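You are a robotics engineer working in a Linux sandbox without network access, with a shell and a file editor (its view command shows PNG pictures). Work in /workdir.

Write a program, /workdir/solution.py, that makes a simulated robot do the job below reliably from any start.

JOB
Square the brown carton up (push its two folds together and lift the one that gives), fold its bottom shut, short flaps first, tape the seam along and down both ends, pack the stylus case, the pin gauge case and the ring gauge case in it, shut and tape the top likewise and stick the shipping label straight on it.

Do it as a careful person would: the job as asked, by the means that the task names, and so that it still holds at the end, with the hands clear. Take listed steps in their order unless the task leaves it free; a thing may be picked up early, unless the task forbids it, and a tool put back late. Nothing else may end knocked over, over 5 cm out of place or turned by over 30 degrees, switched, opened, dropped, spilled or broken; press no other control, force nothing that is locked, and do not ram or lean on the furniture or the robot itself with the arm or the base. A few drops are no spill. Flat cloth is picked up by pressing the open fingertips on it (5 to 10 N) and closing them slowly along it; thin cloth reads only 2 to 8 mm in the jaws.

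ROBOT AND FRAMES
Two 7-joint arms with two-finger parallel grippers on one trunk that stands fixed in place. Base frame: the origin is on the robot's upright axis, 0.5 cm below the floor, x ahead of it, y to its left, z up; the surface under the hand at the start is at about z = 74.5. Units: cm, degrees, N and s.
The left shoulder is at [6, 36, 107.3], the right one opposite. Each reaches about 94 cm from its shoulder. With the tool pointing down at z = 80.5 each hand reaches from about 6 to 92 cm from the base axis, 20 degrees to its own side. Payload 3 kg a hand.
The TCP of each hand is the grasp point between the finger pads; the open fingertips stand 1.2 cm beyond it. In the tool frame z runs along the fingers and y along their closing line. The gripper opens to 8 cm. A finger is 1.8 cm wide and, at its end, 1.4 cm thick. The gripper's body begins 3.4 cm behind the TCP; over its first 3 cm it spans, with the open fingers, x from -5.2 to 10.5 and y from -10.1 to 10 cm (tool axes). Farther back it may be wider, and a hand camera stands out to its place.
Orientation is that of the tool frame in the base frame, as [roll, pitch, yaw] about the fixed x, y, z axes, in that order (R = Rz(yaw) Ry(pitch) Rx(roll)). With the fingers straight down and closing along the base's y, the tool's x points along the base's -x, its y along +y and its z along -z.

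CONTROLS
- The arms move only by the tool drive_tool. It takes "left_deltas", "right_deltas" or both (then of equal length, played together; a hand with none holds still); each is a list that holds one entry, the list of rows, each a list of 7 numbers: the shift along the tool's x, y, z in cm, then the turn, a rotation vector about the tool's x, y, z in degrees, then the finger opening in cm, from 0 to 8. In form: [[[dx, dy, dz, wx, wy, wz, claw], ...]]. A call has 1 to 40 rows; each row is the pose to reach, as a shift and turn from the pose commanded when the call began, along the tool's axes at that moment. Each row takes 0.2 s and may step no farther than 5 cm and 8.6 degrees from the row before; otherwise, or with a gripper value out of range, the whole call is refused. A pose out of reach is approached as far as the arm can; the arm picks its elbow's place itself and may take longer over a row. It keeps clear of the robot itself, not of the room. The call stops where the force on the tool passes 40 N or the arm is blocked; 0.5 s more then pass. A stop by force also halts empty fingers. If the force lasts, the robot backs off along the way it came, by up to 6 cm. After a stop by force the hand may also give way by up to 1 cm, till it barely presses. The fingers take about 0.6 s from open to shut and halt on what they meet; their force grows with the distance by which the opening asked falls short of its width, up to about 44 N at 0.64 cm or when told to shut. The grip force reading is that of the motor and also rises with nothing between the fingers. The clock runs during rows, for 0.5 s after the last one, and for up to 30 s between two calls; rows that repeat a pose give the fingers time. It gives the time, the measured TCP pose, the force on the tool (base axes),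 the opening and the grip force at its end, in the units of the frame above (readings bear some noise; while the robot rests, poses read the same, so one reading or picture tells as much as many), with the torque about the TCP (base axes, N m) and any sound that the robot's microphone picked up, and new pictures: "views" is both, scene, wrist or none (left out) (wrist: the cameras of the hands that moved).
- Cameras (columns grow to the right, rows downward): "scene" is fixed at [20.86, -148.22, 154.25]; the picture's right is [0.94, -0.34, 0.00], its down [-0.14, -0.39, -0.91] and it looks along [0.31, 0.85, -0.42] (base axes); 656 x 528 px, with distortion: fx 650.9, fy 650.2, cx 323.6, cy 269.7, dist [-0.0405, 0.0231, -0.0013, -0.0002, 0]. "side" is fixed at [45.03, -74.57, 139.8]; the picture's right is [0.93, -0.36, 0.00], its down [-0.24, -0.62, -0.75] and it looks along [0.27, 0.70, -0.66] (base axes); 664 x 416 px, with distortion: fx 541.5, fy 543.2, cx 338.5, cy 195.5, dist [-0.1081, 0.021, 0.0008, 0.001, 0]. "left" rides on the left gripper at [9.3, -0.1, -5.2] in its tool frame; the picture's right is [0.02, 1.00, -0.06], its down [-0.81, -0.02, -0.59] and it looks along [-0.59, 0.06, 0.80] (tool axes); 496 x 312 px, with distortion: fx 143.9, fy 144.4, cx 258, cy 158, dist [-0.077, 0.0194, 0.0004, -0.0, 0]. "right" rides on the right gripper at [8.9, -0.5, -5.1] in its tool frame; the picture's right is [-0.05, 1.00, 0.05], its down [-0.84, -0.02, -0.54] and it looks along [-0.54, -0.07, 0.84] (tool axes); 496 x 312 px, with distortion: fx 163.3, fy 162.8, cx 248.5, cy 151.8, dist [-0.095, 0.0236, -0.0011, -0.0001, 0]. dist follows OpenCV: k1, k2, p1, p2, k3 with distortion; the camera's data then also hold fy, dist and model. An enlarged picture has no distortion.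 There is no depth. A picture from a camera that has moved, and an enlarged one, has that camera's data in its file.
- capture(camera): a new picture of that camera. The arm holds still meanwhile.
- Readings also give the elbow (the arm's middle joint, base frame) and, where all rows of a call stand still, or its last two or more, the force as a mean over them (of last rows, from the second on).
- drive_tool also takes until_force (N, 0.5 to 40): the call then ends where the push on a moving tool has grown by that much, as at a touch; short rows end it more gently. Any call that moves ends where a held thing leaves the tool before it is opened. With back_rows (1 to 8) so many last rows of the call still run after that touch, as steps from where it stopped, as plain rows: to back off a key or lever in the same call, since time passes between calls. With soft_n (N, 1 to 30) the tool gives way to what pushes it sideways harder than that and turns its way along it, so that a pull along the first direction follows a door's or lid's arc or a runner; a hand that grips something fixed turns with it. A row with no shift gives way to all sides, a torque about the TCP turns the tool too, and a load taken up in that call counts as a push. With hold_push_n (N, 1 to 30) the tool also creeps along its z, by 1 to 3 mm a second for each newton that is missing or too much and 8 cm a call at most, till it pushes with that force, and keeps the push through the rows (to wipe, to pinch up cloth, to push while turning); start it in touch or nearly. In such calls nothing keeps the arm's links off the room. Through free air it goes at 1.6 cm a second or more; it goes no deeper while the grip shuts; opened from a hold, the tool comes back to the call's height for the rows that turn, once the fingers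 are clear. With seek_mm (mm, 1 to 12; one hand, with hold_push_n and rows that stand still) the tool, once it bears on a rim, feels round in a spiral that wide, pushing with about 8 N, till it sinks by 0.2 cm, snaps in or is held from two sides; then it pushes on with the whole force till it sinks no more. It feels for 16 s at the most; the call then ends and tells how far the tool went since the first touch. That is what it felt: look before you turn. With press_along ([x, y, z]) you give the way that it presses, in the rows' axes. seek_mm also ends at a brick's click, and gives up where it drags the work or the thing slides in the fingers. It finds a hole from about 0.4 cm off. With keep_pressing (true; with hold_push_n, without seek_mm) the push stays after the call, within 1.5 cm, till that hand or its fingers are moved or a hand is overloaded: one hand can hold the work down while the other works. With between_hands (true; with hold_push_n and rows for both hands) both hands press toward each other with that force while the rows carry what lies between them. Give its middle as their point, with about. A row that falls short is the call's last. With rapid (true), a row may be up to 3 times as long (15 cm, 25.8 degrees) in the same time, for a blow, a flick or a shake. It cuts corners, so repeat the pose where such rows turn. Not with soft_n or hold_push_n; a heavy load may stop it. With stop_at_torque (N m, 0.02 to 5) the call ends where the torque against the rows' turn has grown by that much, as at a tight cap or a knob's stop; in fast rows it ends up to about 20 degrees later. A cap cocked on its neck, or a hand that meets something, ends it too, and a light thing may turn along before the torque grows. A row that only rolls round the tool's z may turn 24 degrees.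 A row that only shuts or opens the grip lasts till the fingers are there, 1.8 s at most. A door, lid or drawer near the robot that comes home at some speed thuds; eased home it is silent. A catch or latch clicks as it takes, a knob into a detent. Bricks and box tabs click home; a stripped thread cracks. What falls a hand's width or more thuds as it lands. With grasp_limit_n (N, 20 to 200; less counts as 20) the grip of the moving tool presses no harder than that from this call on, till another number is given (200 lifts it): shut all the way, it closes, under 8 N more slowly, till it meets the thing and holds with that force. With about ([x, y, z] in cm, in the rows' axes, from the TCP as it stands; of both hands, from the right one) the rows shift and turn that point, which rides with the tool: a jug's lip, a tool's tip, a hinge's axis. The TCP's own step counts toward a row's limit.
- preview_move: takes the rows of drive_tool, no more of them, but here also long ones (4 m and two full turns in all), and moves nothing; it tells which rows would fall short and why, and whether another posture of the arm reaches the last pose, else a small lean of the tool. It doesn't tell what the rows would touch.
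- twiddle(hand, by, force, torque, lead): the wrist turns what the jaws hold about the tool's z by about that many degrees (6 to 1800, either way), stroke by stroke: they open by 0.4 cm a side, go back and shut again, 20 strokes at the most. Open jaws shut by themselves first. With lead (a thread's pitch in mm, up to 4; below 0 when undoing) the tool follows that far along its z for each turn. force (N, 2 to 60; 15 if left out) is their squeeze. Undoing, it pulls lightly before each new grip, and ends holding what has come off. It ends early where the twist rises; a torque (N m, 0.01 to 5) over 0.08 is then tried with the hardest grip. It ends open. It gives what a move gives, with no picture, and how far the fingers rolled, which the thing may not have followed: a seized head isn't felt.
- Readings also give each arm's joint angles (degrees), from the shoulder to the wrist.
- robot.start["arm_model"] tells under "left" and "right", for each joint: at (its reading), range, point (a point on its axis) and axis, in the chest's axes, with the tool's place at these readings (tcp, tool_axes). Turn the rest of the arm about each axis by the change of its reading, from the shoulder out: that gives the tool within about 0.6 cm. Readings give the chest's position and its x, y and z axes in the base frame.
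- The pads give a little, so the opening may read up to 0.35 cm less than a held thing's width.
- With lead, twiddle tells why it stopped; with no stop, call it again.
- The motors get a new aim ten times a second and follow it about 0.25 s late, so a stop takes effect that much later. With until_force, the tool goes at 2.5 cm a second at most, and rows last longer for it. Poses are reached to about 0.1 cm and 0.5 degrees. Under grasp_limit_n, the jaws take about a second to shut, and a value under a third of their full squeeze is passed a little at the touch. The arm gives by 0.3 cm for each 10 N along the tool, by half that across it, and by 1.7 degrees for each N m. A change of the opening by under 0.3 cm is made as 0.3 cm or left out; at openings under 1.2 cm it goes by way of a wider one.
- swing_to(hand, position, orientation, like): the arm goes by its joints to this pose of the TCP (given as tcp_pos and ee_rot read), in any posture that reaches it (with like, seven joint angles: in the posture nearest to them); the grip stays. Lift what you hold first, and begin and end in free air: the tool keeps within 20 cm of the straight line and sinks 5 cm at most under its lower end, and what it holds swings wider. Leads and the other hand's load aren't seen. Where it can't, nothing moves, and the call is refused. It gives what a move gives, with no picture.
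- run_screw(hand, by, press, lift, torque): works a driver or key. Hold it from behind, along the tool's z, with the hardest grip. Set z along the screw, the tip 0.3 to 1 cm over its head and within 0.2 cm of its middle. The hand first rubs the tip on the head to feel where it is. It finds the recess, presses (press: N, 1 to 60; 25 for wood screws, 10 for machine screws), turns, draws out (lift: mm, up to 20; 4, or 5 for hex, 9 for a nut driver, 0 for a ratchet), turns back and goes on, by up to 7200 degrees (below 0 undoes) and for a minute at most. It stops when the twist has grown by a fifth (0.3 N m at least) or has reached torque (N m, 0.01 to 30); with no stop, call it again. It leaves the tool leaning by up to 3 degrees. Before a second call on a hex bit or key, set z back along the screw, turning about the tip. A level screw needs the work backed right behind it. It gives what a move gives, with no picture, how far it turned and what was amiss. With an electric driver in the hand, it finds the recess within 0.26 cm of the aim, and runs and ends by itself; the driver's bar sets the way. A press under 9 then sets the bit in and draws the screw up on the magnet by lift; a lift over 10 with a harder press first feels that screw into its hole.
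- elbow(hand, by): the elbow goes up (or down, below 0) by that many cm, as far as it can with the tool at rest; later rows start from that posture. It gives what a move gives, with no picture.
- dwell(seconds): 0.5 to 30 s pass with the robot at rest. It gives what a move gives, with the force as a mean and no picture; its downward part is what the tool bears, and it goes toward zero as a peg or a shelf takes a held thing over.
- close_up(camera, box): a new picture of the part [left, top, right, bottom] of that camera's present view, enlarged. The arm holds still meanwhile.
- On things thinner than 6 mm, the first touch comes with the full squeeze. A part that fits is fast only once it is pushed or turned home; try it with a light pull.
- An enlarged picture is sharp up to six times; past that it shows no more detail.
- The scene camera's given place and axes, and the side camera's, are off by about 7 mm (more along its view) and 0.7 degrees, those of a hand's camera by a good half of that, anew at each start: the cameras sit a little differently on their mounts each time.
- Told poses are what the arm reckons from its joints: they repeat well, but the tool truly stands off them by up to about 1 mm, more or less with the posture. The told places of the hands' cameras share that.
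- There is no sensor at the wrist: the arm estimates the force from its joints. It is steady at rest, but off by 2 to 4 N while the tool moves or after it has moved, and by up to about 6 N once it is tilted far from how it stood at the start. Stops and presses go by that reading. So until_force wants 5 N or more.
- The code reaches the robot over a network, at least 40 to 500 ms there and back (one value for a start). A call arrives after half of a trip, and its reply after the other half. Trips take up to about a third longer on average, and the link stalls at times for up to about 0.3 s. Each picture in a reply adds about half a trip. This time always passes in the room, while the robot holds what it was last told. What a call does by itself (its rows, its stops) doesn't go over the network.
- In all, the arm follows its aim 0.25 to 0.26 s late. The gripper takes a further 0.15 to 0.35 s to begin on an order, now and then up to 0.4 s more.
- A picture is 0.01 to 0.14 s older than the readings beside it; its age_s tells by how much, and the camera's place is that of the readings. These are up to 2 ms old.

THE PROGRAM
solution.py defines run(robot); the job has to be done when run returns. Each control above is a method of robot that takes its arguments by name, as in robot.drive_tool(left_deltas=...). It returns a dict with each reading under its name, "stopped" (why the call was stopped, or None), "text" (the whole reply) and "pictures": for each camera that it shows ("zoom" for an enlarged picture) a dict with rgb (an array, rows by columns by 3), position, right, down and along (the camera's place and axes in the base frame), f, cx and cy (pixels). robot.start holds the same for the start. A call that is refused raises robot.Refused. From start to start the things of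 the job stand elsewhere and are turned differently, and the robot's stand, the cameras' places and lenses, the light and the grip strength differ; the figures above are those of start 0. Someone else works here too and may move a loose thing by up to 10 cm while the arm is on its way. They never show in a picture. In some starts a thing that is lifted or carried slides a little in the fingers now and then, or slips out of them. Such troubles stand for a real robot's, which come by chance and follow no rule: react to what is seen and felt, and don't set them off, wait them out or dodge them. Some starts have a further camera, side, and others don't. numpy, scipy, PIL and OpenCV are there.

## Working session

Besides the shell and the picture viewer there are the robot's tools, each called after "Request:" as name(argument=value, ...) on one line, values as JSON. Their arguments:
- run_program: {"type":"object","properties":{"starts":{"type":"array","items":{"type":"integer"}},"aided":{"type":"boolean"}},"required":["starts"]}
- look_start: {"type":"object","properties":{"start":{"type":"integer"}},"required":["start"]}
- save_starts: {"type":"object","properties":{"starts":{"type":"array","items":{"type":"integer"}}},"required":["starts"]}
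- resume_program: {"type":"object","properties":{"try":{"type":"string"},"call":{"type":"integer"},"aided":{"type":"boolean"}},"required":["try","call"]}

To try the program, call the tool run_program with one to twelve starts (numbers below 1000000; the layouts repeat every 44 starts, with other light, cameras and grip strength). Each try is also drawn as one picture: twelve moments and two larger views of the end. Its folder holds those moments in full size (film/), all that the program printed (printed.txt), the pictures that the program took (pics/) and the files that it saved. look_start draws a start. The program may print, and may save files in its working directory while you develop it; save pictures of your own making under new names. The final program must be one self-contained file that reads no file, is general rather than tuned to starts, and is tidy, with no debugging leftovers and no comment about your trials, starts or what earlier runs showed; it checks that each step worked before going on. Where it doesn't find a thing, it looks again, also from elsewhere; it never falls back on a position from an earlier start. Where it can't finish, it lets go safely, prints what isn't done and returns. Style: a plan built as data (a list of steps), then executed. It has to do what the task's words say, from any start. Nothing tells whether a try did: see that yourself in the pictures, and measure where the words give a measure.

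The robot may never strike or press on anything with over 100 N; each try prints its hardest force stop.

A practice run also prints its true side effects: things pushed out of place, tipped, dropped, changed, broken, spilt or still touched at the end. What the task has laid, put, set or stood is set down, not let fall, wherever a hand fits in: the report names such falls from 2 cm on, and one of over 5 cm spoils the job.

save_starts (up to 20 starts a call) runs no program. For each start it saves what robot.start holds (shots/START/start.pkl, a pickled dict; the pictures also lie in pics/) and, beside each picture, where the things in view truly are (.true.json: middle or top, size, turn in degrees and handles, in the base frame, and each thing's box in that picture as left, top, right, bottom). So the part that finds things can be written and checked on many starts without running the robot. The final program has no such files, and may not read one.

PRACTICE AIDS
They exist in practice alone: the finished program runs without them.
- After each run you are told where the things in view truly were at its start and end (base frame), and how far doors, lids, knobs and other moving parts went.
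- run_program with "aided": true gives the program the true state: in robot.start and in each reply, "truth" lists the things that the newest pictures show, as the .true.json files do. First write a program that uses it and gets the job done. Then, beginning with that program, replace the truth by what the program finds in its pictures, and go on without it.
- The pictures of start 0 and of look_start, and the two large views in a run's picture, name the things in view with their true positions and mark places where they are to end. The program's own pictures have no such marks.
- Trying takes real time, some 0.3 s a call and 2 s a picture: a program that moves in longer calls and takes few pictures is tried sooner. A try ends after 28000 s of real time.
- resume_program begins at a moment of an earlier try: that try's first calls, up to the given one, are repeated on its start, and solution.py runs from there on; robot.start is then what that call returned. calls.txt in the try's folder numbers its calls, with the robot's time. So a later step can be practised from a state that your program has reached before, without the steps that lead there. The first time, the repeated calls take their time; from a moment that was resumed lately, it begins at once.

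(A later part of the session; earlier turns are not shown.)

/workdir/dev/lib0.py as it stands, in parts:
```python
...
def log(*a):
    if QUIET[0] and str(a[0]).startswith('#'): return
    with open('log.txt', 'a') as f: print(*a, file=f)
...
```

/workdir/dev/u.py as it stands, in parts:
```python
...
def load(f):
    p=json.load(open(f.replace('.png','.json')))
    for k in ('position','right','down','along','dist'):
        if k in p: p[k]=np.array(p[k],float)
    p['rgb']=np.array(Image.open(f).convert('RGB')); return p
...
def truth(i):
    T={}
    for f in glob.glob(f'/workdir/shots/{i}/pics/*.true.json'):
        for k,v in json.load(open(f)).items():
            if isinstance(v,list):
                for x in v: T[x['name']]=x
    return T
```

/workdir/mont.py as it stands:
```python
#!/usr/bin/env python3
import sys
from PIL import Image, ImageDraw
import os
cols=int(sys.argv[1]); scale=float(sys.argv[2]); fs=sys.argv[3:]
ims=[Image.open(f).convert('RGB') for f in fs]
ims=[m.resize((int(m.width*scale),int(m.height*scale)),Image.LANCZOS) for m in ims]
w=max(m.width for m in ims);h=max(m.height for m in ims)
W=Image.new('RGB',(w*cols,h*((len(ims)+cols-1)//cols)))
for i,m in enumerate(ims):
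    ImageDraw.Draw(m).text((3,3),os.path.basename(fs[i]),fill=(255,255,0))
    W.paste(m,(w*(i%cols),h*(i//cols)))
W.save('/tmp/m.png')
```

```bash
cd /workdir && for f in t1 t4 t5 l1 l2 v1; do echo "=== $f"; cat dev/$f.py; done
```

```text
=== t1
def run(robot):
    g = Rig(robot)
    pic = g.snap('scene')
    def see(x=56, r=16): g.zoom_at('scene', pic, [x, -16, 92], r); g.angles()
    O = np.array([55.5, -15.7, 92.2]); W = 14.8
    G0 = pose([73.7, -58.1, 77.75], rot(Z, 34.8))
    T = G0 @ pose([5, 0, -.3], axes(-Z, -X))
    def H(a, r=5.2):
        return pose(O - 7 * hd(2) + (r * cd(a) + .2 * sd(a) + 1.2) * Z, down(2)), min(8, 2 * (W / 2 - r * sd(a) + .2 * cd(a)))
    g.go('left', [shifted(g.aim['left'], 8*Z), shifted(H(40)[0], 8 * Z)], claw=8)
    g.go('right', [shifted(T, 8 * Z), T], claw=5); g.grip('right', 0); g.go('right', shifted(T, 15 * Z), v=2)
    GT = pose([5, 0, -.3], axes(-Z, -X) @ rot(Y, -17))
    def P(x, z, phi):
        R = rot(Z, 2) @ rot(Y, phi) @ np.column_stack([-Z, X, -Y])
        return pose(O + x * hd(2) + z * Z - R @ [23.4, -3.6, 0], R) @ GT
    g.go('right', [shifted(T, [-15, 0, 32]), shifted(P(13, 10, 5), [-8, -25, 0]), P(13, 10, 5)]); log(g.q('right'))
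    g.go('left', shifted(H(40)[0], Z))
    g.play({'left': [H(a) for a in range(40, 91, 5)]}); g.angles()
    g.go('left', shifted(H(90)[0], -.6 * Z), v=.3); see()
    for n, t in g.fresh.items():
        if 'carton' in n and 'top' not in n or 'gun' in n: log(n, t)
    g.go('right', P(13, -5, 5), v=2); see()
=== t4
def run(robot):
    g = Rig(robot)
    pic = g.snap('scene')
    def see(x=57, r=12): g.zoom_at('scene', pic, [x, -16, 90], r); g.angles()
    O = np.array([55.5, -15.8, 92.4]); W = 14.8
    GT = pose([5, 0, -.3], axes(-Z, -X) @ rot(Y, 0))
    def P(x, z, phi):
        R = rot(Z, 2) @ rot(Y, phi) @ np.column_stack([-Z, X, -Y])
        return pose(O + x * hd(2) + z * Z - R @ [23.4, -3.6, 0], R) @ GT
    assert g.r['right_finger_gap'] > 1
    g.go('right', P(13, -5, 5), v=2)
    g.go('right', P(10.5, -5, 2), v=.5)
    g.go('right', [P(10.5, 0, 2), P(10.5, 1.3, -3), P(9, 1.25, -5), P(8, 1, -5), P(6.5, 1, -5)], v=.5)
    g.go('left', [shifted(g.aim['left'], [-1, .5, 1.3]), shifted(g.aim['left'], [-4, 16, 2.5])], v=2)
    S = pose(O + 5.8*Y + 1.25*Z, axes(-Y-Z, Z))
    g.go('left', [shifted(S, 6*Z+8*Y), shifted(S, .8*Z)], claw=7); g.go('left', shifted(S, -.1*Z), v=.3)
    O = O + 7 * hd(2)
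    g.both(shifted(S, -.1*Z + 7*hd(2)), P(6.5, 1, -5), v=.7); g.angles()
    O[:2] = g.fresh['brown carton inside']['top'][:2]; log(O)
    g.go('right', [P(0, .9, -35), P(-8, .6, -55)], v=.8)
    g.go('right', [P(-11, .6, -60), P(-12.3, .1, -62), P(-12.5, -1.6, -65)], v=.5); see(52, 7)
    g.go('right', [P(-11.8, -1.8, -65)], v=.5); see(52, 7)
    g.go('right', [P(-11.7, -5.5, -65)], v=.5); see(52, 7)
    for phi in (-52, -44, -36, -28):
        g.go('right', P(-11.7, -5.5, phi), w=2); see(52, 7)
    g.go('right', P(-15, -5, -28), v=1); see(52)
    g.go('right', P(-15, 10, -28), v=3); g.go('left', shifted(g.aim['left'], 15*Z)); see(60, 16)
=== t5
def run(robot):
    g = Rig(robot)
    assert g.r['right_finger_gap'] > 1
    O = np.array([62.4, -15.8, 92.4])
    GT = pose([5, 0, -.3], axes(-Z, -X))
    G = g.at('right') @ np.linalg.inv(GT); p = (G @ [22, -2.5, 0, 1])[:3]
    g.go('left', campose(p, -Y, 22, Z)); pic = g.snap('left'); g.zoom_at('left', pic, p, 6); log(repr(G))
    G0 = pose([73.7, -58.1, 77.75], rot(Z, 34.8)); T = G0 @ GT
    g.go('right', [shifted(g.aim['right'], [15, -30, -5]), shifted(T, [-6, 0, 15]), shifted(T, 2 * Z)], v=2.5, w=5); g.go('right', T, v=.5); g.grip('right', 5); g.go('right', shifted(T, [-10, 0, 25]))
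    g.go('left', campose(O + [-10, 0, -3], [1, -1, -.7], 18, Z)); pic = g.snap('left'); g.zoom_at('left', pic, O + [-10, 0, -3], 6)
    g.go('left', [shifted(g.aim['left'], [0, 15, 10]), pose([50, 25, 110], down(0))])
    g.go('right', [pose([70, -30, 105], down(90)), pose([72, -16, 100], down(175))]); pic = g.snap('right'); g.zoom_at('right', pic, O + [10, 0, -3], 6)
    g.go('right', [pose([70, -30, 105], down(90)), pose([60, -45, 110], down(0))])
=== l1
def run(robot):
    g = Rig(robot)
    c = np.array([76.4, 17.5, 82.0]); f = hd(22); s = np.cross(Z, f)
    R = axes(f * cd(35) - Z * sd(35), s)
    E = c - 5.7 * f
    T = pose(E + .4 * f, R)
    g.go('right', pose([40, -30, 112], down(0))); pic = g.snap('scene')
    def see(p=c, r=11): g.zoom_at('scene', pic, p, r); log(g.fresh.get('shipping label'))
    g.go('left', [shifted(T, -6 * f + 12 * Z), shifted(T, -4 * f)], claw=2.5); log(g.q('left'))
    g.go('left', T, v=1); see()
    for cl in (1.3, 0):
        g.grip('left', cl); see()
    for d in (-.2 * f + 1 * Z, -.6 * f + 3 * Z, -2.5 * f + 7.5 * Z):
        g.go('left', shifted(T, d), v=.6); see(c + d / 2)
=== l2
def run(robot):
    g = Rig(robot); g.claw['left'] = 0
    pic = g.snap('scene')
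    f = hd(-20); s = np.cross(Z, f); E = np.array([63, -18, 75.8])
    def T(d, h, tilt): return pose(E + d * f + h * Z, axes(f * cd(tilt) - Z * sd(tilt), s))
    def see(p=E + 5 * f + 3 * Z, r=11): g.zoom_at('scene', pic, p, r); log(g.fresh.get('shipping label'))
    g.go('right', pose([40, -45, 112], down(0)))
    g.go('left', [shifted(g.aim['left'], 8 * Z), T(0, 18, 35)], v=2); see(E + 14 * Z)
    g.go('left', T(3, 9.5, 35), v=1); see()
    g.go('left', T(1.5, 6.5, 45), v=1); see()
    g.go('left', T(.8, 2.5, 65), v=1, w=4); see()
    g.grip('left', 1.5); see()
    g.go('left', T(-2, 4, 65), v=.6); see()
    g.go('left', T(-5, 14, 65), v=2); see()
=== v1
def run(robot):
    g = Rig(robot); QUIET[0] = 0
    out = []
    def shot():
        for h in ('left', 'right'):
            out.append((h, g.snap(h), g.at(h), g.q(h)))
    g.both(pose([40, 24, 118], down(0)), pose([40, -24, 118], down(0)), claw=0); shot()
    top = axes(X * sd(34) - Z * cd(34), X)
    g.both([pose([48, 24, 116], down(90)), pose([56, 22, 113], top)], [pose([48, -26, 116], down(-90)), pose([56, -30, 113], top)], w=8.5); shot()
    log(g.q('left'), g.q('right'))
    c = np.array(g.truth['brown carton']['centre']) + 7 * hd(g.truth['brown carton']['yaw'])
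    g.both(pose([45, 35, 116], down(90)), [pose([48, -26, 116], down(-90)), pose(c + 14 * Z, down(0))], w=8.5)
    out.append(('right', g.snap('right'), g.at('right'), g.q('right')))
    g.go('right', pose(c + 4 * Z, down(0)), claw=8)
    g.go('right', pose(c, down(0)), v=.25, until_force=6); z = g.at('right')[2, 3]
    g.go('right', shifted(g.aim['right'], -.3 * Z)); log(z, g.at('right')[2, 3], g.force('right'))
    pickle.dump((out, g.truth, z, g.at('right')[2, 3]), open('data.pkl', 'wb'))
    g.go('right', pose(c + 14 * Z, down(0)))
```

View /workdir/start0/pics/000_side.png

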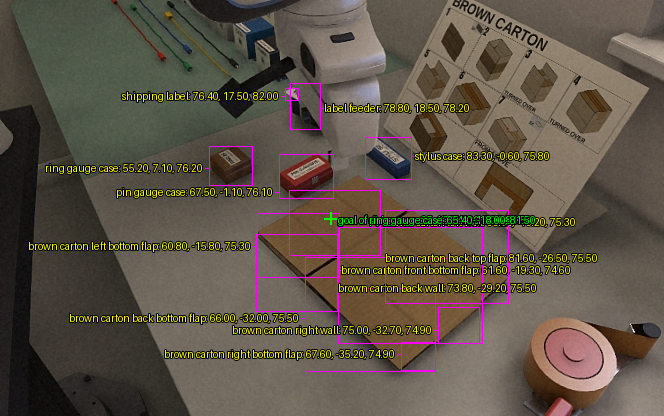

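```bash
cd /workdir && ./mont.py 2 1.6 runs/047_start{3,10,24}/pics/00{2,3}_*.png && cat runs/047_start3/log.txt && python3 - <<'E'
import sys; sys.path.insert(0,'dev')
from u import *
for k,v in truth(0).items(): print(k,{a:b for a,b in v.items() if a not in('name','box')})
E
```

```text
#1 t=2.8 l:[ 40.08  23.99 117.98] e=0.08,0.2 F=[0.6 2.  0. ] g=0.0 r:[ 40.08 -24.   117.93] e=0.11,0.1 F=[ 1.3 -1.2 -0.4] g=0.0 
#4 t=9.0 l:[ 53.6   22.64 113.92] e=1.19,11.1 F=[ 1.  -0.1 -0.3] g=0.0 r:[ 53.92 -28.91 113.76] e=0.90,9.1 F=[-0.7  0.1  0.4] g=0.0 left hand out of reach, approached as far as the arm can: row 20 (row 20: joint 2, 7 at its end (1 is at the shoulder); short by 0.3 cm and 3.0 degrees)
brown carton {'centre': [69.4, -16.6, 74.6], 'size': [20.6, 9.7, 0.4], 'yaw': -71.0, 'tilt': 0, 'foot_top_z': [74.5, 74.8]}
stylus case {'centre': [83.3, -0.6, 75.8], 'size': [11.6, 3.4, 2.7], 'yaw': 105.0, 'tilt': 0, 'foot_top_z': [74.5, 77.2]}
brown carton inside {'top': [65.4, -18.0, 81.5], 'size': [19.4, 12.2], 'yaw': -71.0}
pin gauge case {'centre': [67.5, -1.1, 76.1], 'size': [9.0, 4.8, 3.2], 'yaw': 20.0, 'tilt': 0, 'foot_top_z': [74.5, 77.6]}
ring gauge case {'centre': [55.2, 7.1, 76.2], 'size': [5.7, 5.7, 3.4], 'yaw': 108.0, 'tilt': 0, 'foot_top_z': [74.5, 77.8]}
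shipping label {'centre': [76.4, 17.5, 82.0], 'size': [7.6, 11.4, 0.0], 'yaw': -68.0, 'tilt': 0, 'foot_top_z': [81.9, 82.1]}
brown carton back bottom flap {'centre': [66.0, -32.0, 75.5], 'handles': [[64.7, -36.0, 75.5]], 'moves': 'turns', 'axis': [0.33, -0.94, 0.0], 'pivot': [69.3, -30.9, 75.5], 'now': 0.0, 'shut_open': [90.0, 0.0]}
brown carton front bottom flap {'centre': [61.6, -19.3, 74.6], 'handles': [[58.0, -17.0, 74.6]], 'moves': 'turns', 'axis': [-0.33, 0.94, 0.0], 'pivot': [64.8, -18.2, 74.6], 'now': 0.0, 'shut_open': [90.0, 0.0]}
brown carton right bottom flap {'centre': [67.6, -35.2, 74.9], 'handles': [[64.5, -34.1, 74.8]], 'moves': 'turns', 'axis': [-0.33, 0.94, -0.03], 'pivot': [70.8, -34.1, 74.9], 'now': -0.0, 'shut_open': [90.0, 0.0]}
brown carton left bottom flap {'centre': [60.8, -15.8, 75.3], 'handles': [[59.0, -18.6, 75.3]], 'moves': 'turns', 'axis': [0.33, -0.94, 0.03], 'pivot': [64.0, -14.7, 75.3], 'now': 0.0, 'shut_open': [90.0, 0.0]}
brown carton back wall {'centre': [73.8, -29.2, 75.5], 'moves': 'turns', 'axis': [-0.94, -0.33, 0.0], 'pivot': [77.3, -39.0, 75.3], 'now': 178.0, 'shut_open': [90.0, 0.0]}
brown carton right wall {'centre': [75.0, -32.7, 74.9], 'moves': 'turns', 'axis': [-0.94, -0.33, 0.0], 'pivot': [72.8, -26.3, 74.8], 'now': 2.0, 'shut_open': [90.0, 0.0]}
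brown carton left wall {'centre': [68.2, -13.2, 75.3], 'moves': 'turns', 'axis': [-0.94, -0.33, 0.0], 'pivot': [70.4, -19.5, 75.3], 'now': 2.0, 'shut_open': [90.0, 0.0]}
brown carton back top flap {'centre': [81.6, -26.5, 75.5], 'handles': [[84.1, -25.7, 75.5]], 'moves': 'turns', 'axis': [-0.33, 0.94, 0.0], 'pivot': [78.4, -27.6, 75.5], 'now': 0.0, 'shut_open': [90.0, 0.0]}
yellow lead plug {'centre': [59.7, 33.8, 75.2], 'size': [1.6, 1.4, 5.5], 'yaw': 175.0, 'tilt': 90, 'foot_top_z': [74.5, 75.9]}
label feeder {'centre': [78.8, 18.5, 78.2], 'size': [12.0, 11.8, 7.5], 'yaw': -68.0, 'tilt': 0, 'foot_top_z': [74.5, 82.0]}
```

View /tmp/m.png

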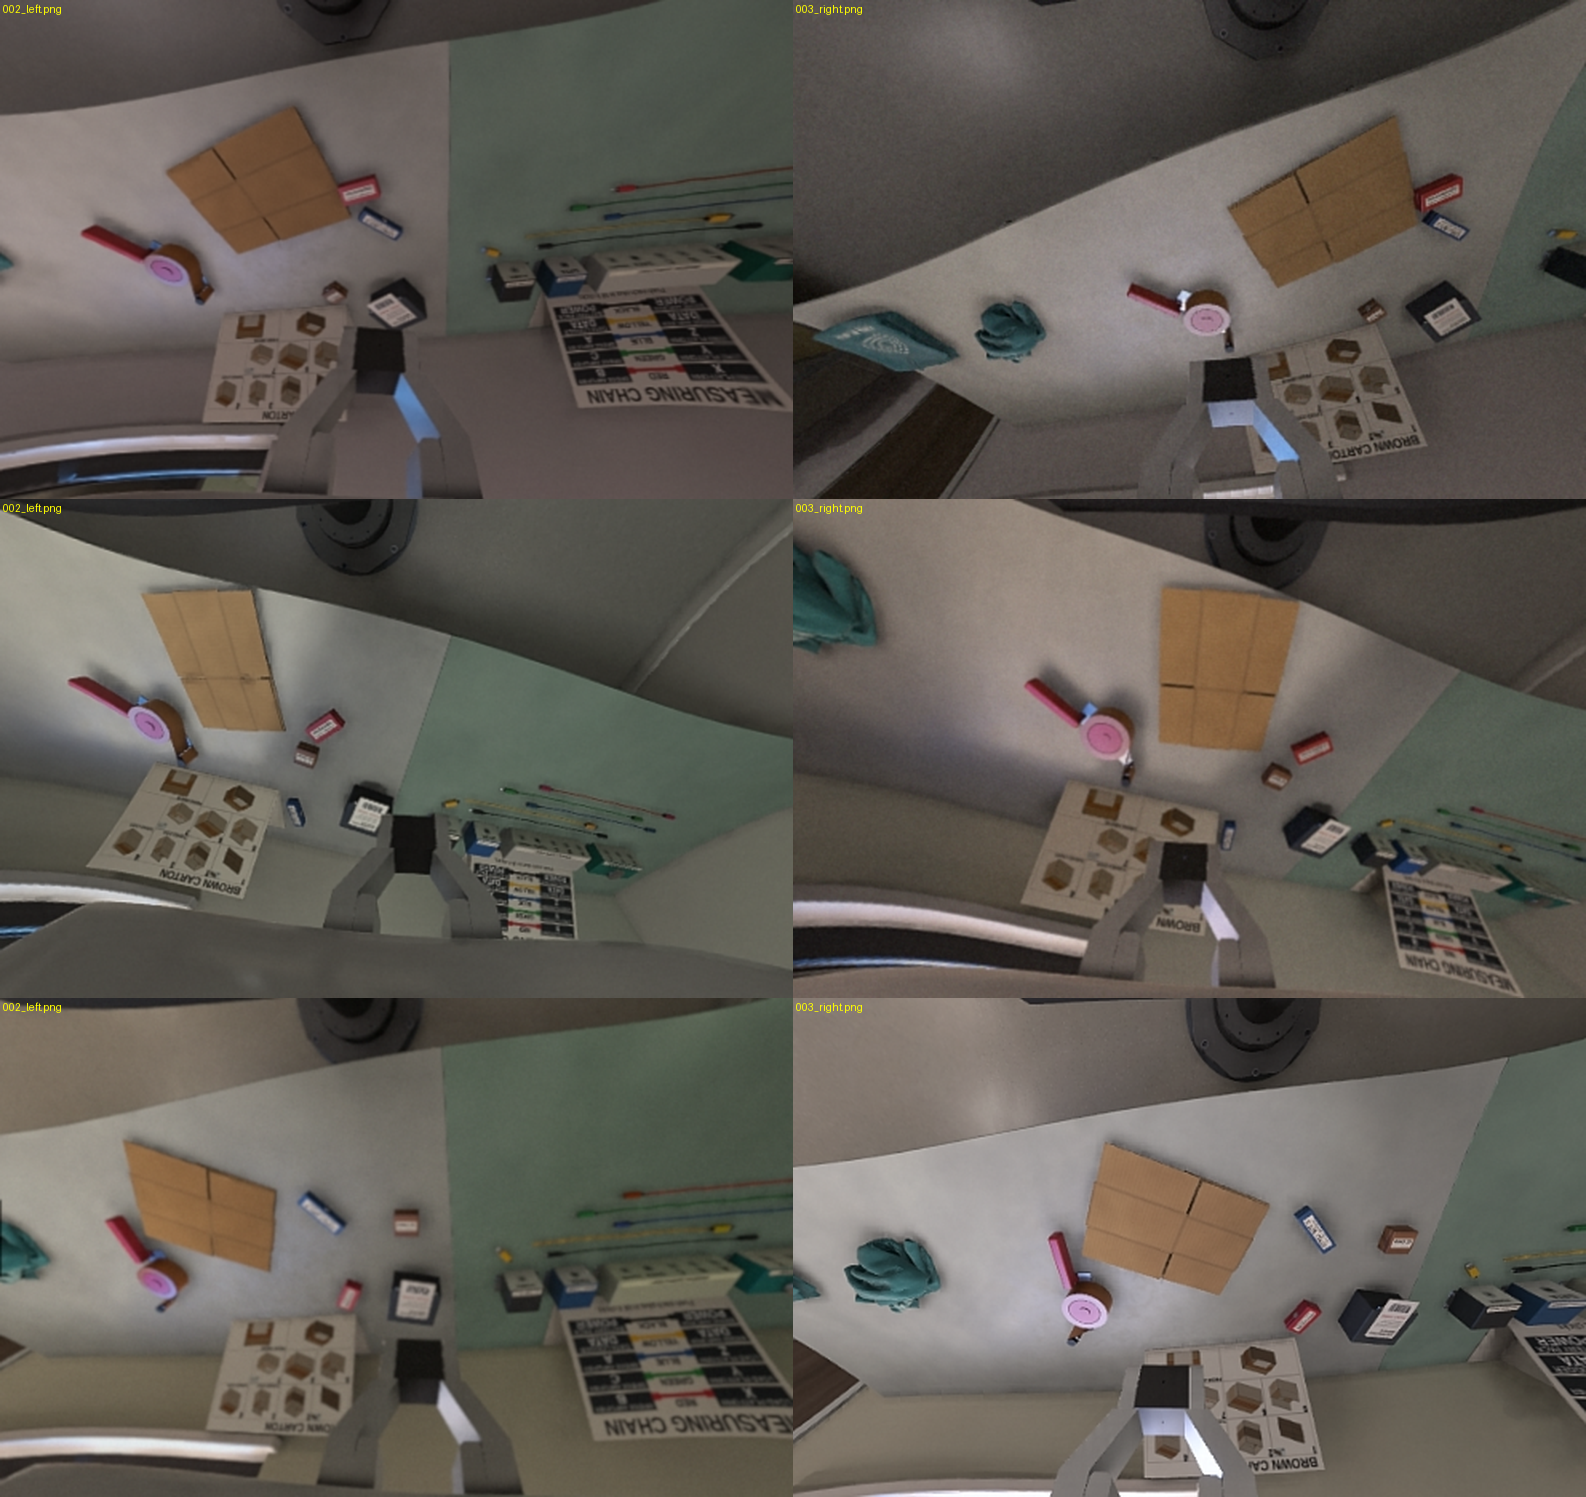

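```bash
cd /workdir && ls runs | head -8; ls runs/00[1-3]*/pics | head -40; cat runs/001*/calls.txt | cut -c1-150 | head
```

```text
003_start1
004_start1
005_start2
006_start2
007_start2
008_start2
009_start2
010_start2
000_left.json
000_left.png
000_right.json
000_right.png
000_scene.json
000_scene.png
000_side.json
000_side.png
001_zoom.json
001_zoom.png
002_zoom.json
002_zoom.png
003_zoom.json
003_zoom.png
004_zoom.json
004_zoom.png
005_zoom.json
005_zoom.png
006_zoom.json
006_zoom.png
007_zoom.json
007_zoom.pngcat: 'runs/001*/calls.txt': No such file or directory
```

```bash
cd /workdir && cat runs/003*/calls.txt | cut -c1-150 | head; ./mont.py 3 0.8 runs/003_start1/pics/00[1-6]_zoom.png
```

```text
1 0.2 s close_up
2 0.7 s close_up
3 1.2 s close_up
4 1.6 s close_up
5 2.1 s close_up
6 2.5 s close_up
7 3.0 s close_up
```

View /tmp/m.png

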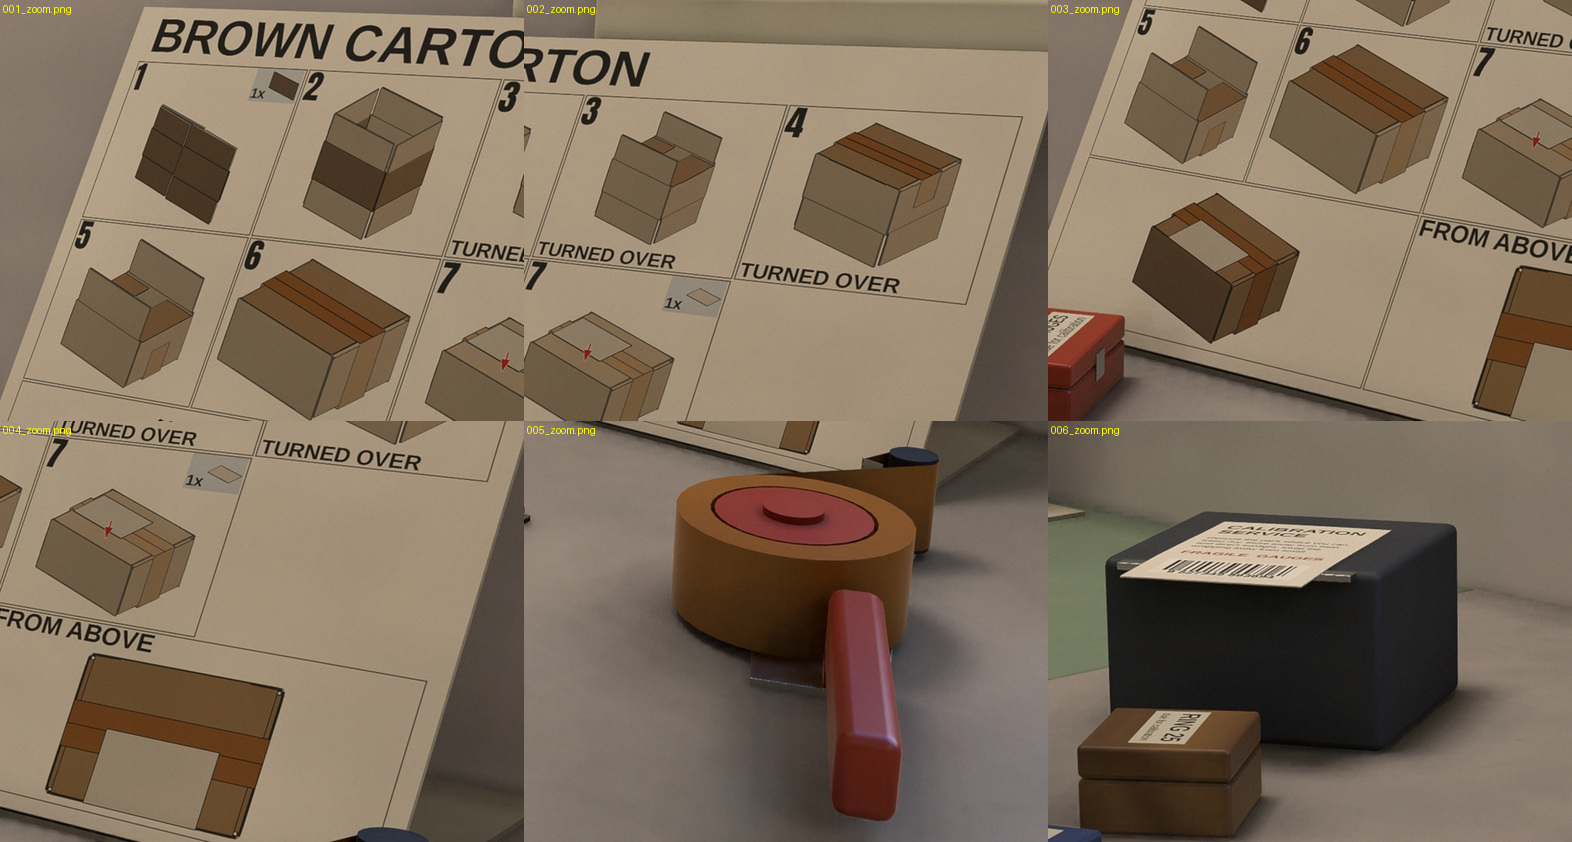

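```bash
cd /workdir && mkdir -p src
cat > src/10_geom.py <<'E'
"""Square up a carton, shut and tape its bottom, pack three cases, shut and tape its top and label it.

The job is the list PLAN at the end of this file. Units are cm, degrees, N and s; poses are 4 x 4 matrices
in the base frame.
"""
from collections import namedtuple
from itertools import product

import cv2
import numpy as np
from scipy import ndimage
from scipy.spatial.transform import Rotation

X, Y, Z = np.eye(3)
LEFT, RIGHT = HANDS = ('left', 'right')
SIDE = {LEFT: 1, RIGHT: -1}
OTHER = {LEFT: RIGHT, RIGHT: LEFT}


class Failed(Exception):
    """A step did not do what it should."""


# ---------------------------------------------------------------- geometry

def sin(degrees):
    return np.sin(np.radians(degrees))


def cos(degrees):
    return np.cos(np.radians(degrees))


def wrap(degrees, period=360):
    return (degrees + period / 2) % period - period / 2


def ramp(value, zero, one):
    return np.clip((value - zero) / (one - zero), 0, 1)


def unit(v):
    return np.asarray(v, float) / np.linalg.norm(v)


def heading(yaw):
    return np.array([cos(yaw), sin(yaw), 0.])


def bearing(v):
    return np.degrees(np.arctan2(v[1], v[0]))


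def rot(axis, degrees):
    return cv2.Rodrigues(unit(axis) * np.radians(degrees))[0]


def pose(place, turn=np.eye(3)):
    T = np.eye(4)
    T[:3, :3], T[:3, 3] = turn, place
    return T


def level(x, y, z, yaw):
    return pose([x, y, z], rot(Z, yaw))


def inverse(T):
    return pose(-T[:3, :3].T @ T[:3, 3], T[:3, :3].T)


def apply(T, points):
    return np.asarray(points, float) @ T[:3, :3].T + T[:3, 3]


def axes(z, x):
    """The tool's turn with its fingers along z and its camera toward x."""
    z = unit(z)
    x = unit(x - z * (x @ z))
    return np.column_stack([x, np.cross(z, x), z])


def down(yaw):
    """Fingers straight down, the camera looking along the yaw."""
    return axes(-Z, -heading(yaw))


def leaning(toward, lean):
    """Fingers tipped out of the vertical toward a level direction, the camera on the upper side."""
    return axes(toward * sin(lean) - Z * cos(lean), toward * cos(lean) + Z * sin(lean))


def shifted(T, by):
    return pose(T[:3, 3] + by, T[:3, :3])


def apart(A, B):
    """The distance and the angle between two poses."""
    turn = np.clip((np.trace(A[:3, :3].T @ B[:3, :3]) - 1) / 2, -1, 1)
    return np.linalg.norm(A[:3, 3] - B[:3, 3]), np.degrees(np.arccos(turn))


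def blend(A, B, share):
    turn = cv2.Rodrigues(A[:3, :3].T @ B[:3, :3])[0]
    return pose(A[:3, 3] + share * (B[:3, 3] - A[:3, 3]), A[:3, :3] @ cv2.Rodrigues(share * turn)[0])


def block(xs, ys, zs):
    return np.array(list(product(xs, ys, zs)), float)


def drum(x, y, radius, zs):
    return np.array([[x + radius * cos(a), y + radius * sin(a), z] for a in range(0, 360, 18) for z in zs])
E
cat > src/30_vision.py <<'E'


# ---------------------------------------------------------------- vision

TINTS = {
    'brown': lambda warm, green, light: ramp(warm, .3, .5) * ramp(green, -.25, -.15),
    'red': lambda warm, green, light: ramp(green, -.1, -.22),
    'blue': lambda warm, green, light: ramp(warm, -.2, -.4) * ramp(green, .25, .15),
    'bench': lambda warm, green, light: ramp(abs(warm + .05), .28, .18) * ramp(abs(green), .1, .05),
    'black': lambda warm, green, light: ramp(light, -.7, -1.1),
    'white': lambda warm, green, light: ramp(light, -.75, -.25),
}


def sample(image, pixels, outside=0.):
    flat = pixels.reshape(-1, 2).T
    values = ndimage.map_coordinates(image, flat[::-1], order=1, cval=outside)
    return values.reshape(pixels.shape[:-1])


class View:
    """A picture of a hand's camera. The eye holds that camera's colour cast and the error of its mount."""

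    def __init__(self, picture, tool, opening, eye):
        self.picture, self.tool, self.eye = picture, tool, eye
        self.mount(eye['mount'])
        logs = np.log(cv2.GaussianBlur(np.float32(picture['rgb']), (0, 0), .8) + 6)
        red, green, blue = np.moveaxis(logs, 2, 0)
        self.warm, self.green, self.light = red - blue, green - (red + blue) / 2, logs.mean(2)
        self.clear = np.ones(red.shape, np.float32)
        for part in hand_parts(opening):
            self.hide(apply(tool, part))

    def mount(self, error):
        turn = self.tool[:3, :3]
        told = np.column_stack([self.picture[k] for k in ('right', 'down', 'along')])
        self.place = self.picture['position'] + turn @ error[:3]
        self.axes = cv2.Rodrigues(turn @ np.radians(error[3:]))[0] @ told

    def hide(self, body):
        """Leave out what a convex body covers."""
        corners = np.float32(np.clip(self.flat(body), -20, 20))
        hull = cv2.convexHull(corners)[:, 0]
        rim = np.concatenate(np.linspace(hull, np.roll(hull, -1, 0), 12, axis=1))
        cv2.fillPoly(self.clear, [np.int32(self.pixels(rim))], 0)

    def flat(self, points):
        seen = (points - self.place) @ self.axes
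        return seen[..., :2] / np.maximum(seen[..., 2:], .3)

    def pixels(self, flat):
        p = self.picture
        if p.get('dist') is not None:
            k1, k2, p1, p2 = p['dist'][:4]
            near = np.clip(flat, -3, 3)
            r2 = np.minimum((near ** 2).sum(-1, keepdims=True), 6)
            flat = flat * (1 + r2 * (k1 + r2 * k2) + 2 * (near @ [p2, p1])[..., None]) + r2 * [p2, p1]
        return flat * [p['f'], p.get('fy', p['f'])] + [p['cx'], p['cy']]

    def read(self, image, points):
        return sample(image, self.pixels(self.flat(points)))

    def tint(self, name):
        """How much each pixel has a colour, from 0 to 1."""
        warm, green = self.eye['cast']
        return TINTS[name](self.warm - warm, self.green - green, self.light - np.percentile(self.light[::4, ::4], 97))

    def balance(self, points):
        """Take the commonest pale colour at these points of the bench for grey."""
        seen = points[self.read(self.clear, points) > .9]
        hues = np.column_stack([self.read(self.warm, seen), self.read(self.green, seen)])
        cast = np.median(hues[(abs(hues) < [.55, .2]).all(1)], 0)
        for _ in range(4):
            cast = np.median(hues[(abs(hues - cast) < [.18, .07]).all(1)], 0)
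        self.eye['cast'] = cast


def search(shape, start, tint, views, radius, yaws, cell=.5):
    """Slide and turn a shape (x, y, yaw, ...) to where it covers its colour best. Gives (score, values)."""
    points = np.concatenate(shape(start))
    middle = np.array([start[0], start[1], points[:, 2].mean()])
    turned = [np.r_[start[:2], start[2] + yaw, start[3:]] for yaw in yaws]
    steps, scores = int(radius / cell), 0
    for view in views:
        def shadow(body):
            rays = body - view.place
            far = (middle[2] - view.place[2]) / np.minimum(rays[:, 2:], -4)
            return (view.place + rays * far - middle)[:, 1::-1] / cell
        shadows = [[shadow(body) for body in shape(values)] for values in turned]
        half = int(min(max(abs(s).max() for bodies in shadows for s in bodies), 50 / cell)) + 6
        span = np.arange(-half - steps, half + steps + 1) * cell
        ground = middle + span[:, None, None] * X + span[:, None] * Y
        seen = np.float32(view.read((view.tint(tint) - .5) * view.clear, ground))
        maps = []
        for bodies in shadows:
            inside = np.zeros((2 * half + 1,) * 2, np.float32)
            for body in bodies:
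                cv2.fillConvexPoly(inside, cv2.convexHull(np.int32((body + half) * 16)), 1, shift=4)
            around = cv2.dilate(inside, np.ones((7, 7))) - inside
            maps.append(cv2.matchTemplate(seen, inside / inside.sum() - around / around.sum(), cv2.TM_CCORR))
        scores = scores + np.array(maps) / len(views)
    best, i, j = np.unravel_index(scores.argmax(), scores.shape)
    turned[best][:2] += (i - steps) * cell, (j - steps) * cell
    return scores.max(), turned[best]


def outline(bodies, view):
    """Points of the bodies' outline in a view, as (corner, next corner, share), and their outward normals."""
    corners = np.concatenate(bodies)
    flat = view.flat(corners)
    first = np.cumsum([0] + [len(body) for body in bodies])
    hulls, marks = [], []
    for k, (low, high) in enumerate(zip(first, first[1:])):
        a = low + cv2.convexHull(np.float32(flat[low:high]), returnPoints=False).ravel()
        b = np.roll(a, -1)
        along = flat[b] - flat[a]
        length = np.linalg.norm(along, axis=1) + 1e-9
        hulls.append((a, b, length, along[:, ::-1] * [1, -1] / length[:, None]))
    pitch = min(np.ptp(flat, axis=0).max(), 2) / 40
    for k, (a, b, length, normal) in enumerate(hulls):
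        ends = np.cumsum(length)
        at = np.arange(pitch / 2, ends[-1], pitch)
        edge = np.searchsorted(ends, at)
        marks.append((np.full(len(at), k), a[edge], b[edge], 1 - (ends[edge] - at) / length[edge], normal[edge]))
    owner, a, b, share, normal = map(np.concatenate, zip(*marks))
    share = share[:, None]
    beside = view.flat(corners[a] + share * (corners[b] - corners[a])) + normal * pitch * .7
    keep = np.ones(len(a), bool)
    for k, (starts, _, _, normals) in enumerate(hulls):
        for probe in (beside, beside - normal * pitch * .65):
            keep &= (owner == k) | ((probe @ normals.T) > (flat[starts] * normals).sum(1)).any(1)
    return a[keep], b[keep], share[keep], normal[keep]


def trace(bodies, view, colour, span):
    """Look for the colour's edge within span of the bodies' outline.

    Gives a function that tells how far other corners leave the outline off those edges, and the number of
    points that were in sight."""
    a, b, share, normal = outline(bodies, view)
    corners = np.concatenate(bodies)
    points = corners[a] + share * (corners[b] - corners[a])
    depth = np.maximum((points - view.place) @ view.axes[:, 2], 1)
    step = np.maximum(span / 10 / depth, .4 / view.picture['f'])[:, None]
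    start = view.flat(points)
    pixels = view.pixels(start[:, None] + (step * np.arange(-15, 16))[..., None] * normal[:, None])
    drop = ndimage.gaussian_filter1d(-sample(colour, pixels), 1.8, order=1)[:, 4:-4] * 4.5
    best = 1 + (drop * (1 - .4 * np.linspace(-1, 1, 23) ** 2))[:, 1:-1].argmax(1)
    before, peak, after = (drop[np.arange(len(a)), best + k] for k in (-1, 0, 1))
    offset = best - 11 + np.clip((after - before) / (2 * (2 * peak - before - after) + 1e-6), -1, 1)
    sighted = sample(view.clear, pixels).min(1) > .9
    ok = sighted & (peak > .25)
    a, b, share, normal, depth, edge = (v[ok] for v in (a, b, share, normal, depth,
                                                       start + normal * step * offset[:, None]))

    def misses(moved):
        return ((view.flat(moved[a] + share * (moved[b] - moved[a])) - edge) * normal).sum(1) * depth
    return misses, sighted.sum()


def fit(shape, start, slack, tint, views, spans=(1.6, 1, .6, .4)):
    """Fit a shape's outline to its colour's edges. Slack tells how far each value may be off.

    Gives (the share of the outline that meets an edge, values)."""
    start, slack = np.array(start, float), np.array(slack, float)
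    values, free = start.copy(), np.flatnonzero(slack)
    colours = [view.tint(tint) for view in views]
    for span in spans:
        bodies = shape(values)
        traces = [trace(bodies, view, colour, span) for view, colour in zip(views, colours)]

        def misses(at):
            corners = np.concatenate(shape(at))
            return np.concatenate([miss(corners) for miss, _ in traces])
        miss = misses(values)
        slopes = np.column_stack([(misses(values + .01 * np.eye(len(values))[k]) - miss) / .01 for k in free])
        change = np.zeros(len(free))
        for scale in (span, span / 2, span / 4, span / 4):
            weight = 6 / (1 + ((miss + slopes @ change) / scale) ** 2) ** 2
            change = -np.linalg.solve(slopes.T * weight @ slopes + np.diag(slack[free] ** -2),
                                      slopes.T @ (weight * miss) + (values - start)[free] / slack[free] ** 2)
        values[free] += change
    return (abs(misses(values)) < .3).sum() / max(sum(count for _, count in traces), 40), values
E
cat > src/25_shapes.py <<'E'


# ---------------------------------------------------------------- shapes of the hand and the things

def hand_parts(opening):
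    """Convex parts that enclose the fingers and the gripper's body, in the tool frame."""
    inner = opening / 2 - .4
    fingers = [np.r_[block((-1.3, 1.3), (s * inner, s * (inner + 2.2)), (1.7,)),
                     block((-1.6, 1.6), (s * inner, s * (inner + 3.8)), (-3.5,))] for s in (1, -1)]
    return fingers + [block((-3, 2.6), (-10.4, 10.4), (-3.2, -5))]
E
cat > dev/off.py <<'E'
import sys,glob,json,pickle,time
sys.path.insert(0,'/workdir/dev')
from PIL import Image
import u
for f in sorted(glob.glob('/workdir/src/*.py')): exec(compile(open(f).read(),f,'exec'))
np.set_printoptions(precision=2,suppress=True,linewidth=200)
def start_view(i,h):
    s=pickle.load(open(f'/workdir/shots/{i}/start.pkl','rb'))
    T=pose(s[h+'_tcp_pos'],Rotation.from_euler('xyz',s[h+'_ee_rot'],degrees=True).as_matrix())
    v=View(s['pictures'][h],T,8,{'mount':np.zeros(6)})
    v.balance(block(range(40,85),range(-70,20),(74,)))
    return v
def draw(v,bodies,im=None,col=(0,255,0),k=1):
    im=cv2.resize(np.uint8(v.picture['rgb']*(.6+.4*v.clear[...,None])),None,fx=k,fy=k,interpolation=cv2.INTER_CUBIC) if im is None else im
    if bodies:
        a,b,s,n=outline(bodies,v);c=np.concatenate(bodies)
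        for p in v.pixels(v.flat(c[a]+s*(c[b]-c[a]))):
            if abs(p).max()<5000: cv2.circle(im,tuple(int(x) for x in (p+.5)*k),1,col,-1)
    return im
def crop(v,im,P,k,size=160):
    p=(v.pixels(v.flat(P))+.5)*k;c=(p.min(0)+p.max(0))/2;r=np.ptp(p,axis=0).max()*.7
    s=size/2/r
    return cv2.warpAffine(im,np.array([[s,0,size/2-s*c[0]],[0,s,size/2-s*c[1]]]),(size,size))
def sheet(ims,cols,f='/tmp/m.png'):
    h=max(i.shape[0] for i in ims);w=max(i.shape[1] for i in ims)
    out=np.zeros((h*((len(ims)-1)//cols+1),w*cols,3),np.uint8)
    for n,i in enumerate(ims):
        if i.ndim==2: i=np.dstack([i]*3)
        out[n//cols*h:n//cols*h+i.shape[0],n%cols*w:n%cols*w+i.shape[1]]=i
    Image.fromarray(out).save(f)
E
cat > /tmp/t1.py <<'E'
exec(open('/workdir/dev/off.py').read())
rng=np.random.default_rng(0)
C={'stylus case':('blue',(10.9,3.2,2.6)),'pin gauge case':('red',(8.45,4.5,3.0)),'ring gauge case':('brown',(5.35,5.35,3.2))}
E={n:[] for n in C};ims=[];t0=time.time()
for i in range(40):
    T=u.truth(i);vs=[start_view(i,h) for h in HANDS]
    for n,(tint,size) in C.items():
        if n not in T: continue
        t=T[n];z=t['foot_top_z'][0]
        shape=lambda p:[apply(level(p[0],p[1],z,p[2]),block((-.5,.5),(-.5,.5),(0,1))*size*p[3])]
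        c=np.array(t['centre']);use=[v for v in vs if v.read(v.clear,shape([*c[:2],t['yaw'],1.2])[0]).min()>.9]
        if not use: continue
        sc,p=search(shape,np.r_[c[:2]+rng.uniform(-3,3,2),0,1],tint,use,5,range(0,180,10))
        su,p=fit(shape,p,[2,2,15,.05],tint,use,(1,.6,.4))
        e=[*(p[:2]-c[:2]),wrap(p[2]-t['yaw'],90 if 'ring' in n else 180),p[3]*size[0]/t['size'][0],sc,su]
        E[n].append(e)
        if np.hypot(*e[:2])>1.2 or abs(e[2])>5 or su<.6 or sc<.3:
            print(i,n,len(use),np.array(e))
            for v in use:
                ims.append(crop(v,draw(v,shape(p),k=4),shape(p)[0],4)); ims.append(crop(v,np.uint8(255*v.tint(tint)),shape(p)[0],1))
for n in E: e=np.array(E[n]);print(n,len(e),np.median(e,0),e.std(0))
print(time.time()-t0);sheet(ims[:60],10)
E
python3 /tmp/t1.py
```

```text
0 stylus case 2 [ 0.01  0.04 -3.37  0.91  0.46  0.45]
0 pin gauge case 2 [ 0.2  -0.27  0.01  0.96  0.59  0.58]
0 ring gauge case 1 [-0.5   0.25 -0.76  0.93  0.14  0.34]
2 stylus case 2 [-0.08  0.31  1.36  0.97  0.32  0.41]
2 ring gauge case 2 [ 0.01  0.17 -1.58  0.92  0.31  0.49]
3 stylus case 2 [-0.3  -0.26 -0.6   0.98  0.21  0.75]
3 ring gauge case 1 [-5.3   2.32 20.77  1.04  0.16  0.15]
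4 stylus case 2 [0.85 0.14 1.73 0.98 0.33 0.38]
4 ring gauge case 2 [ 0.3   0.06 -9.17  0.95  0.32  0.46]
5 stylus case 2 [-0.29 -0.19 -1.12  0.98  0.24  0.33]
5 pin gauge case 2 [-0.62 -0.11 -0.44  0.97  0.41  0.57]
6 ring gauge case 2 [ 0.58 -0.62 -6.7   1.04  0.21  0.24]
7 ring gauge case 1 [-1.15 -0.16 -7.    0.97  0.05  0.  ]
8 stylus case 2 [-0.22 -0.11 -0.09  0.92  0.3   0.49]
9 ring gauge case 2 [-0.43 -0.48  1.36  0.93  0.31  0.44]
10 pin gauge case 2 [-0.1   0.51  0.65  0.99  0.55  0.59]
10 ring gauge case 2 [-0.49  0.43 -0.8   0.92  0.23  0.37]
11 ring gauge case 2 [-0.52 -0.72 -1.59  0.92  0.16  0.4 ]
12 stylus case 2 [ 0.08 -0.5   3.14  0.98  0.37  0.46]
12 ring gauge case 1 [ 0.14 -0.96  0.5   0.88  0.3   0.84]
13 stylus case 1 [-0.57 -0.07 -0.77  1.    0.29  1.  ]
14 stylus case 2 [-0.11 -0.03  2.98  0.96  0.29  0.43]
14 ring gauge case 1 [-4.61  2.33  0.64  1.07  0.06  0.18]
15 stylus case 1 [ 0.64 -0.36  0.58  0.98  0.27  0.53]
15 ring gauge case 2 [ 0.36 -0.48 -1.73  0.93  0.21  0.45]
16 stylus case 2 [-0.24  0.07  0.45  0.96  0.39  0.57]
16 ring gauge case 1 [ -0.91  -0.46 -20.58   1.03   0.42   0.41]
17 ring gauge case 2 [ -0.72  -0.25 -33.38   1.06   0.18   0.17]
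18 stylus case 2 [-0.19  0.05 -0.97  0.93  0.31  0.45]
18 ring gauge case 1 [  0.9   -0.42 -20.77   0.93   0.36   0.56]
19 ring gauge case 2 [-0.79  0.38  1.64  0.97  0.42  0.4 ]
20 stylus case 2 [ 0.17 -0.48  0.24  0.98  0.34  0.53]
20 ring gauge case 1 [-0.46  0.04 -0.96  0.97  0.19  0.5 ]
21 pin gauge case 2 [-0.22  0.18 -1.84  1.02  0.52  0.39]
23 stylus case 1 [ 0.62 -1.53 -0.08  1.    0.43  0.64]
23 ring gauge case 2 [ 0.24 -0.46 23.85  1.01  0.21  0.22]
24 stylus case 2 [-0.31 -0.79  0.12  0.97  0.33  0.45]
24 ring gauge case 2 [-0.75 -0.05 -0.13  0.94  0.41  0.55]
25 stylus case 2 [-0.09 -0.32  0.13  0.94  0.31  0.46]
25 ring gauge case 2 [ 0.06 -0.12  0.95  0.89  0.37  0.52]
26 ring gauge case 2 [ 0.2  -0.49  2.08  0.89  0.17  0.44]
27 ring gauge case 2 [-0.35 -0.82  0.05  0.91  0.38  0.51]
28 stylus case 2 [ 0.06  0.16 -0.22  0.95  0.37  0.53]
29 stylus case 2 [-0.25  0.34  0.18  0.98  0.29  0.56]
29 ring gauge case 1 [-0.18  0.67  1.01  1.    0.21  0.54]
30 pin gauge case 2 [ 0.52  0.26 -0.39  0.94  0.52  0.6 ]
30 ring gauge case 2 [0.39 0.48 0.44 0.92 0.45 0.6 ]
31 stylus case 2 [ 0.19 -0.11  2.51  0.97  0.29  0.51]
31 ring gauge case 2 [ 0.27 -0.13 -0.57  1.02  0.16  0.38]
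32 stylus case 2 [-0.06  0.03 -0.76  0.96  0.35  0.58]
33 ring gauge case 2 [ 0.13 -0.44 16.33  0.96  0.39  0.42]
34 stylus case 2 [ 0.55 -0.61 -1.39  0.98  0.32  0.57]
35 ring gauge case 2 [-0.41 -0.24  1.21  0.91  0.29  0.49]
36 stylus case 1 [-1.12 -0.46 -0.84  0.97  0.33  0.49]
37 stylus case 2 [0.19 0.15 0.12 0.96 0.42 0.48]
37 pin gauge case 2 [-0.14  0.82  8.47  1.02  0.48  0.4 ]
38 stylus case 1 [ 0.75 -0.12 -1.16  0.99  0.26  0.53]
38 ring gauge case 2 [-0.42 -0.93 17.11  0.99  0.43  0.39]
39 stylus case 1 [0.29 0.44 0.02 0.99 0.37 0.58]
39 ring gauge case 1 [ 0.01  0.29 40.7   1.02  0.33  0.22]
stylus case 36 [-0.   -0.11 -0.03  0.97  0.34  0.56] [0.38 0.39 1.2  0.02 0.07 0.17]
pin gauge case 37 [-0.1  -0.25  0.05  0.98  0.55  0.8 ] [0.34 0.39 1.58 0.02 0.06 0.18]
ring gauge case 38 [-0.13 -0.14  0.47  0.93  0.31  0.47] [ 1.16  0.72 11.93  0.05  0.11  0.21]
3.344747304916382
```

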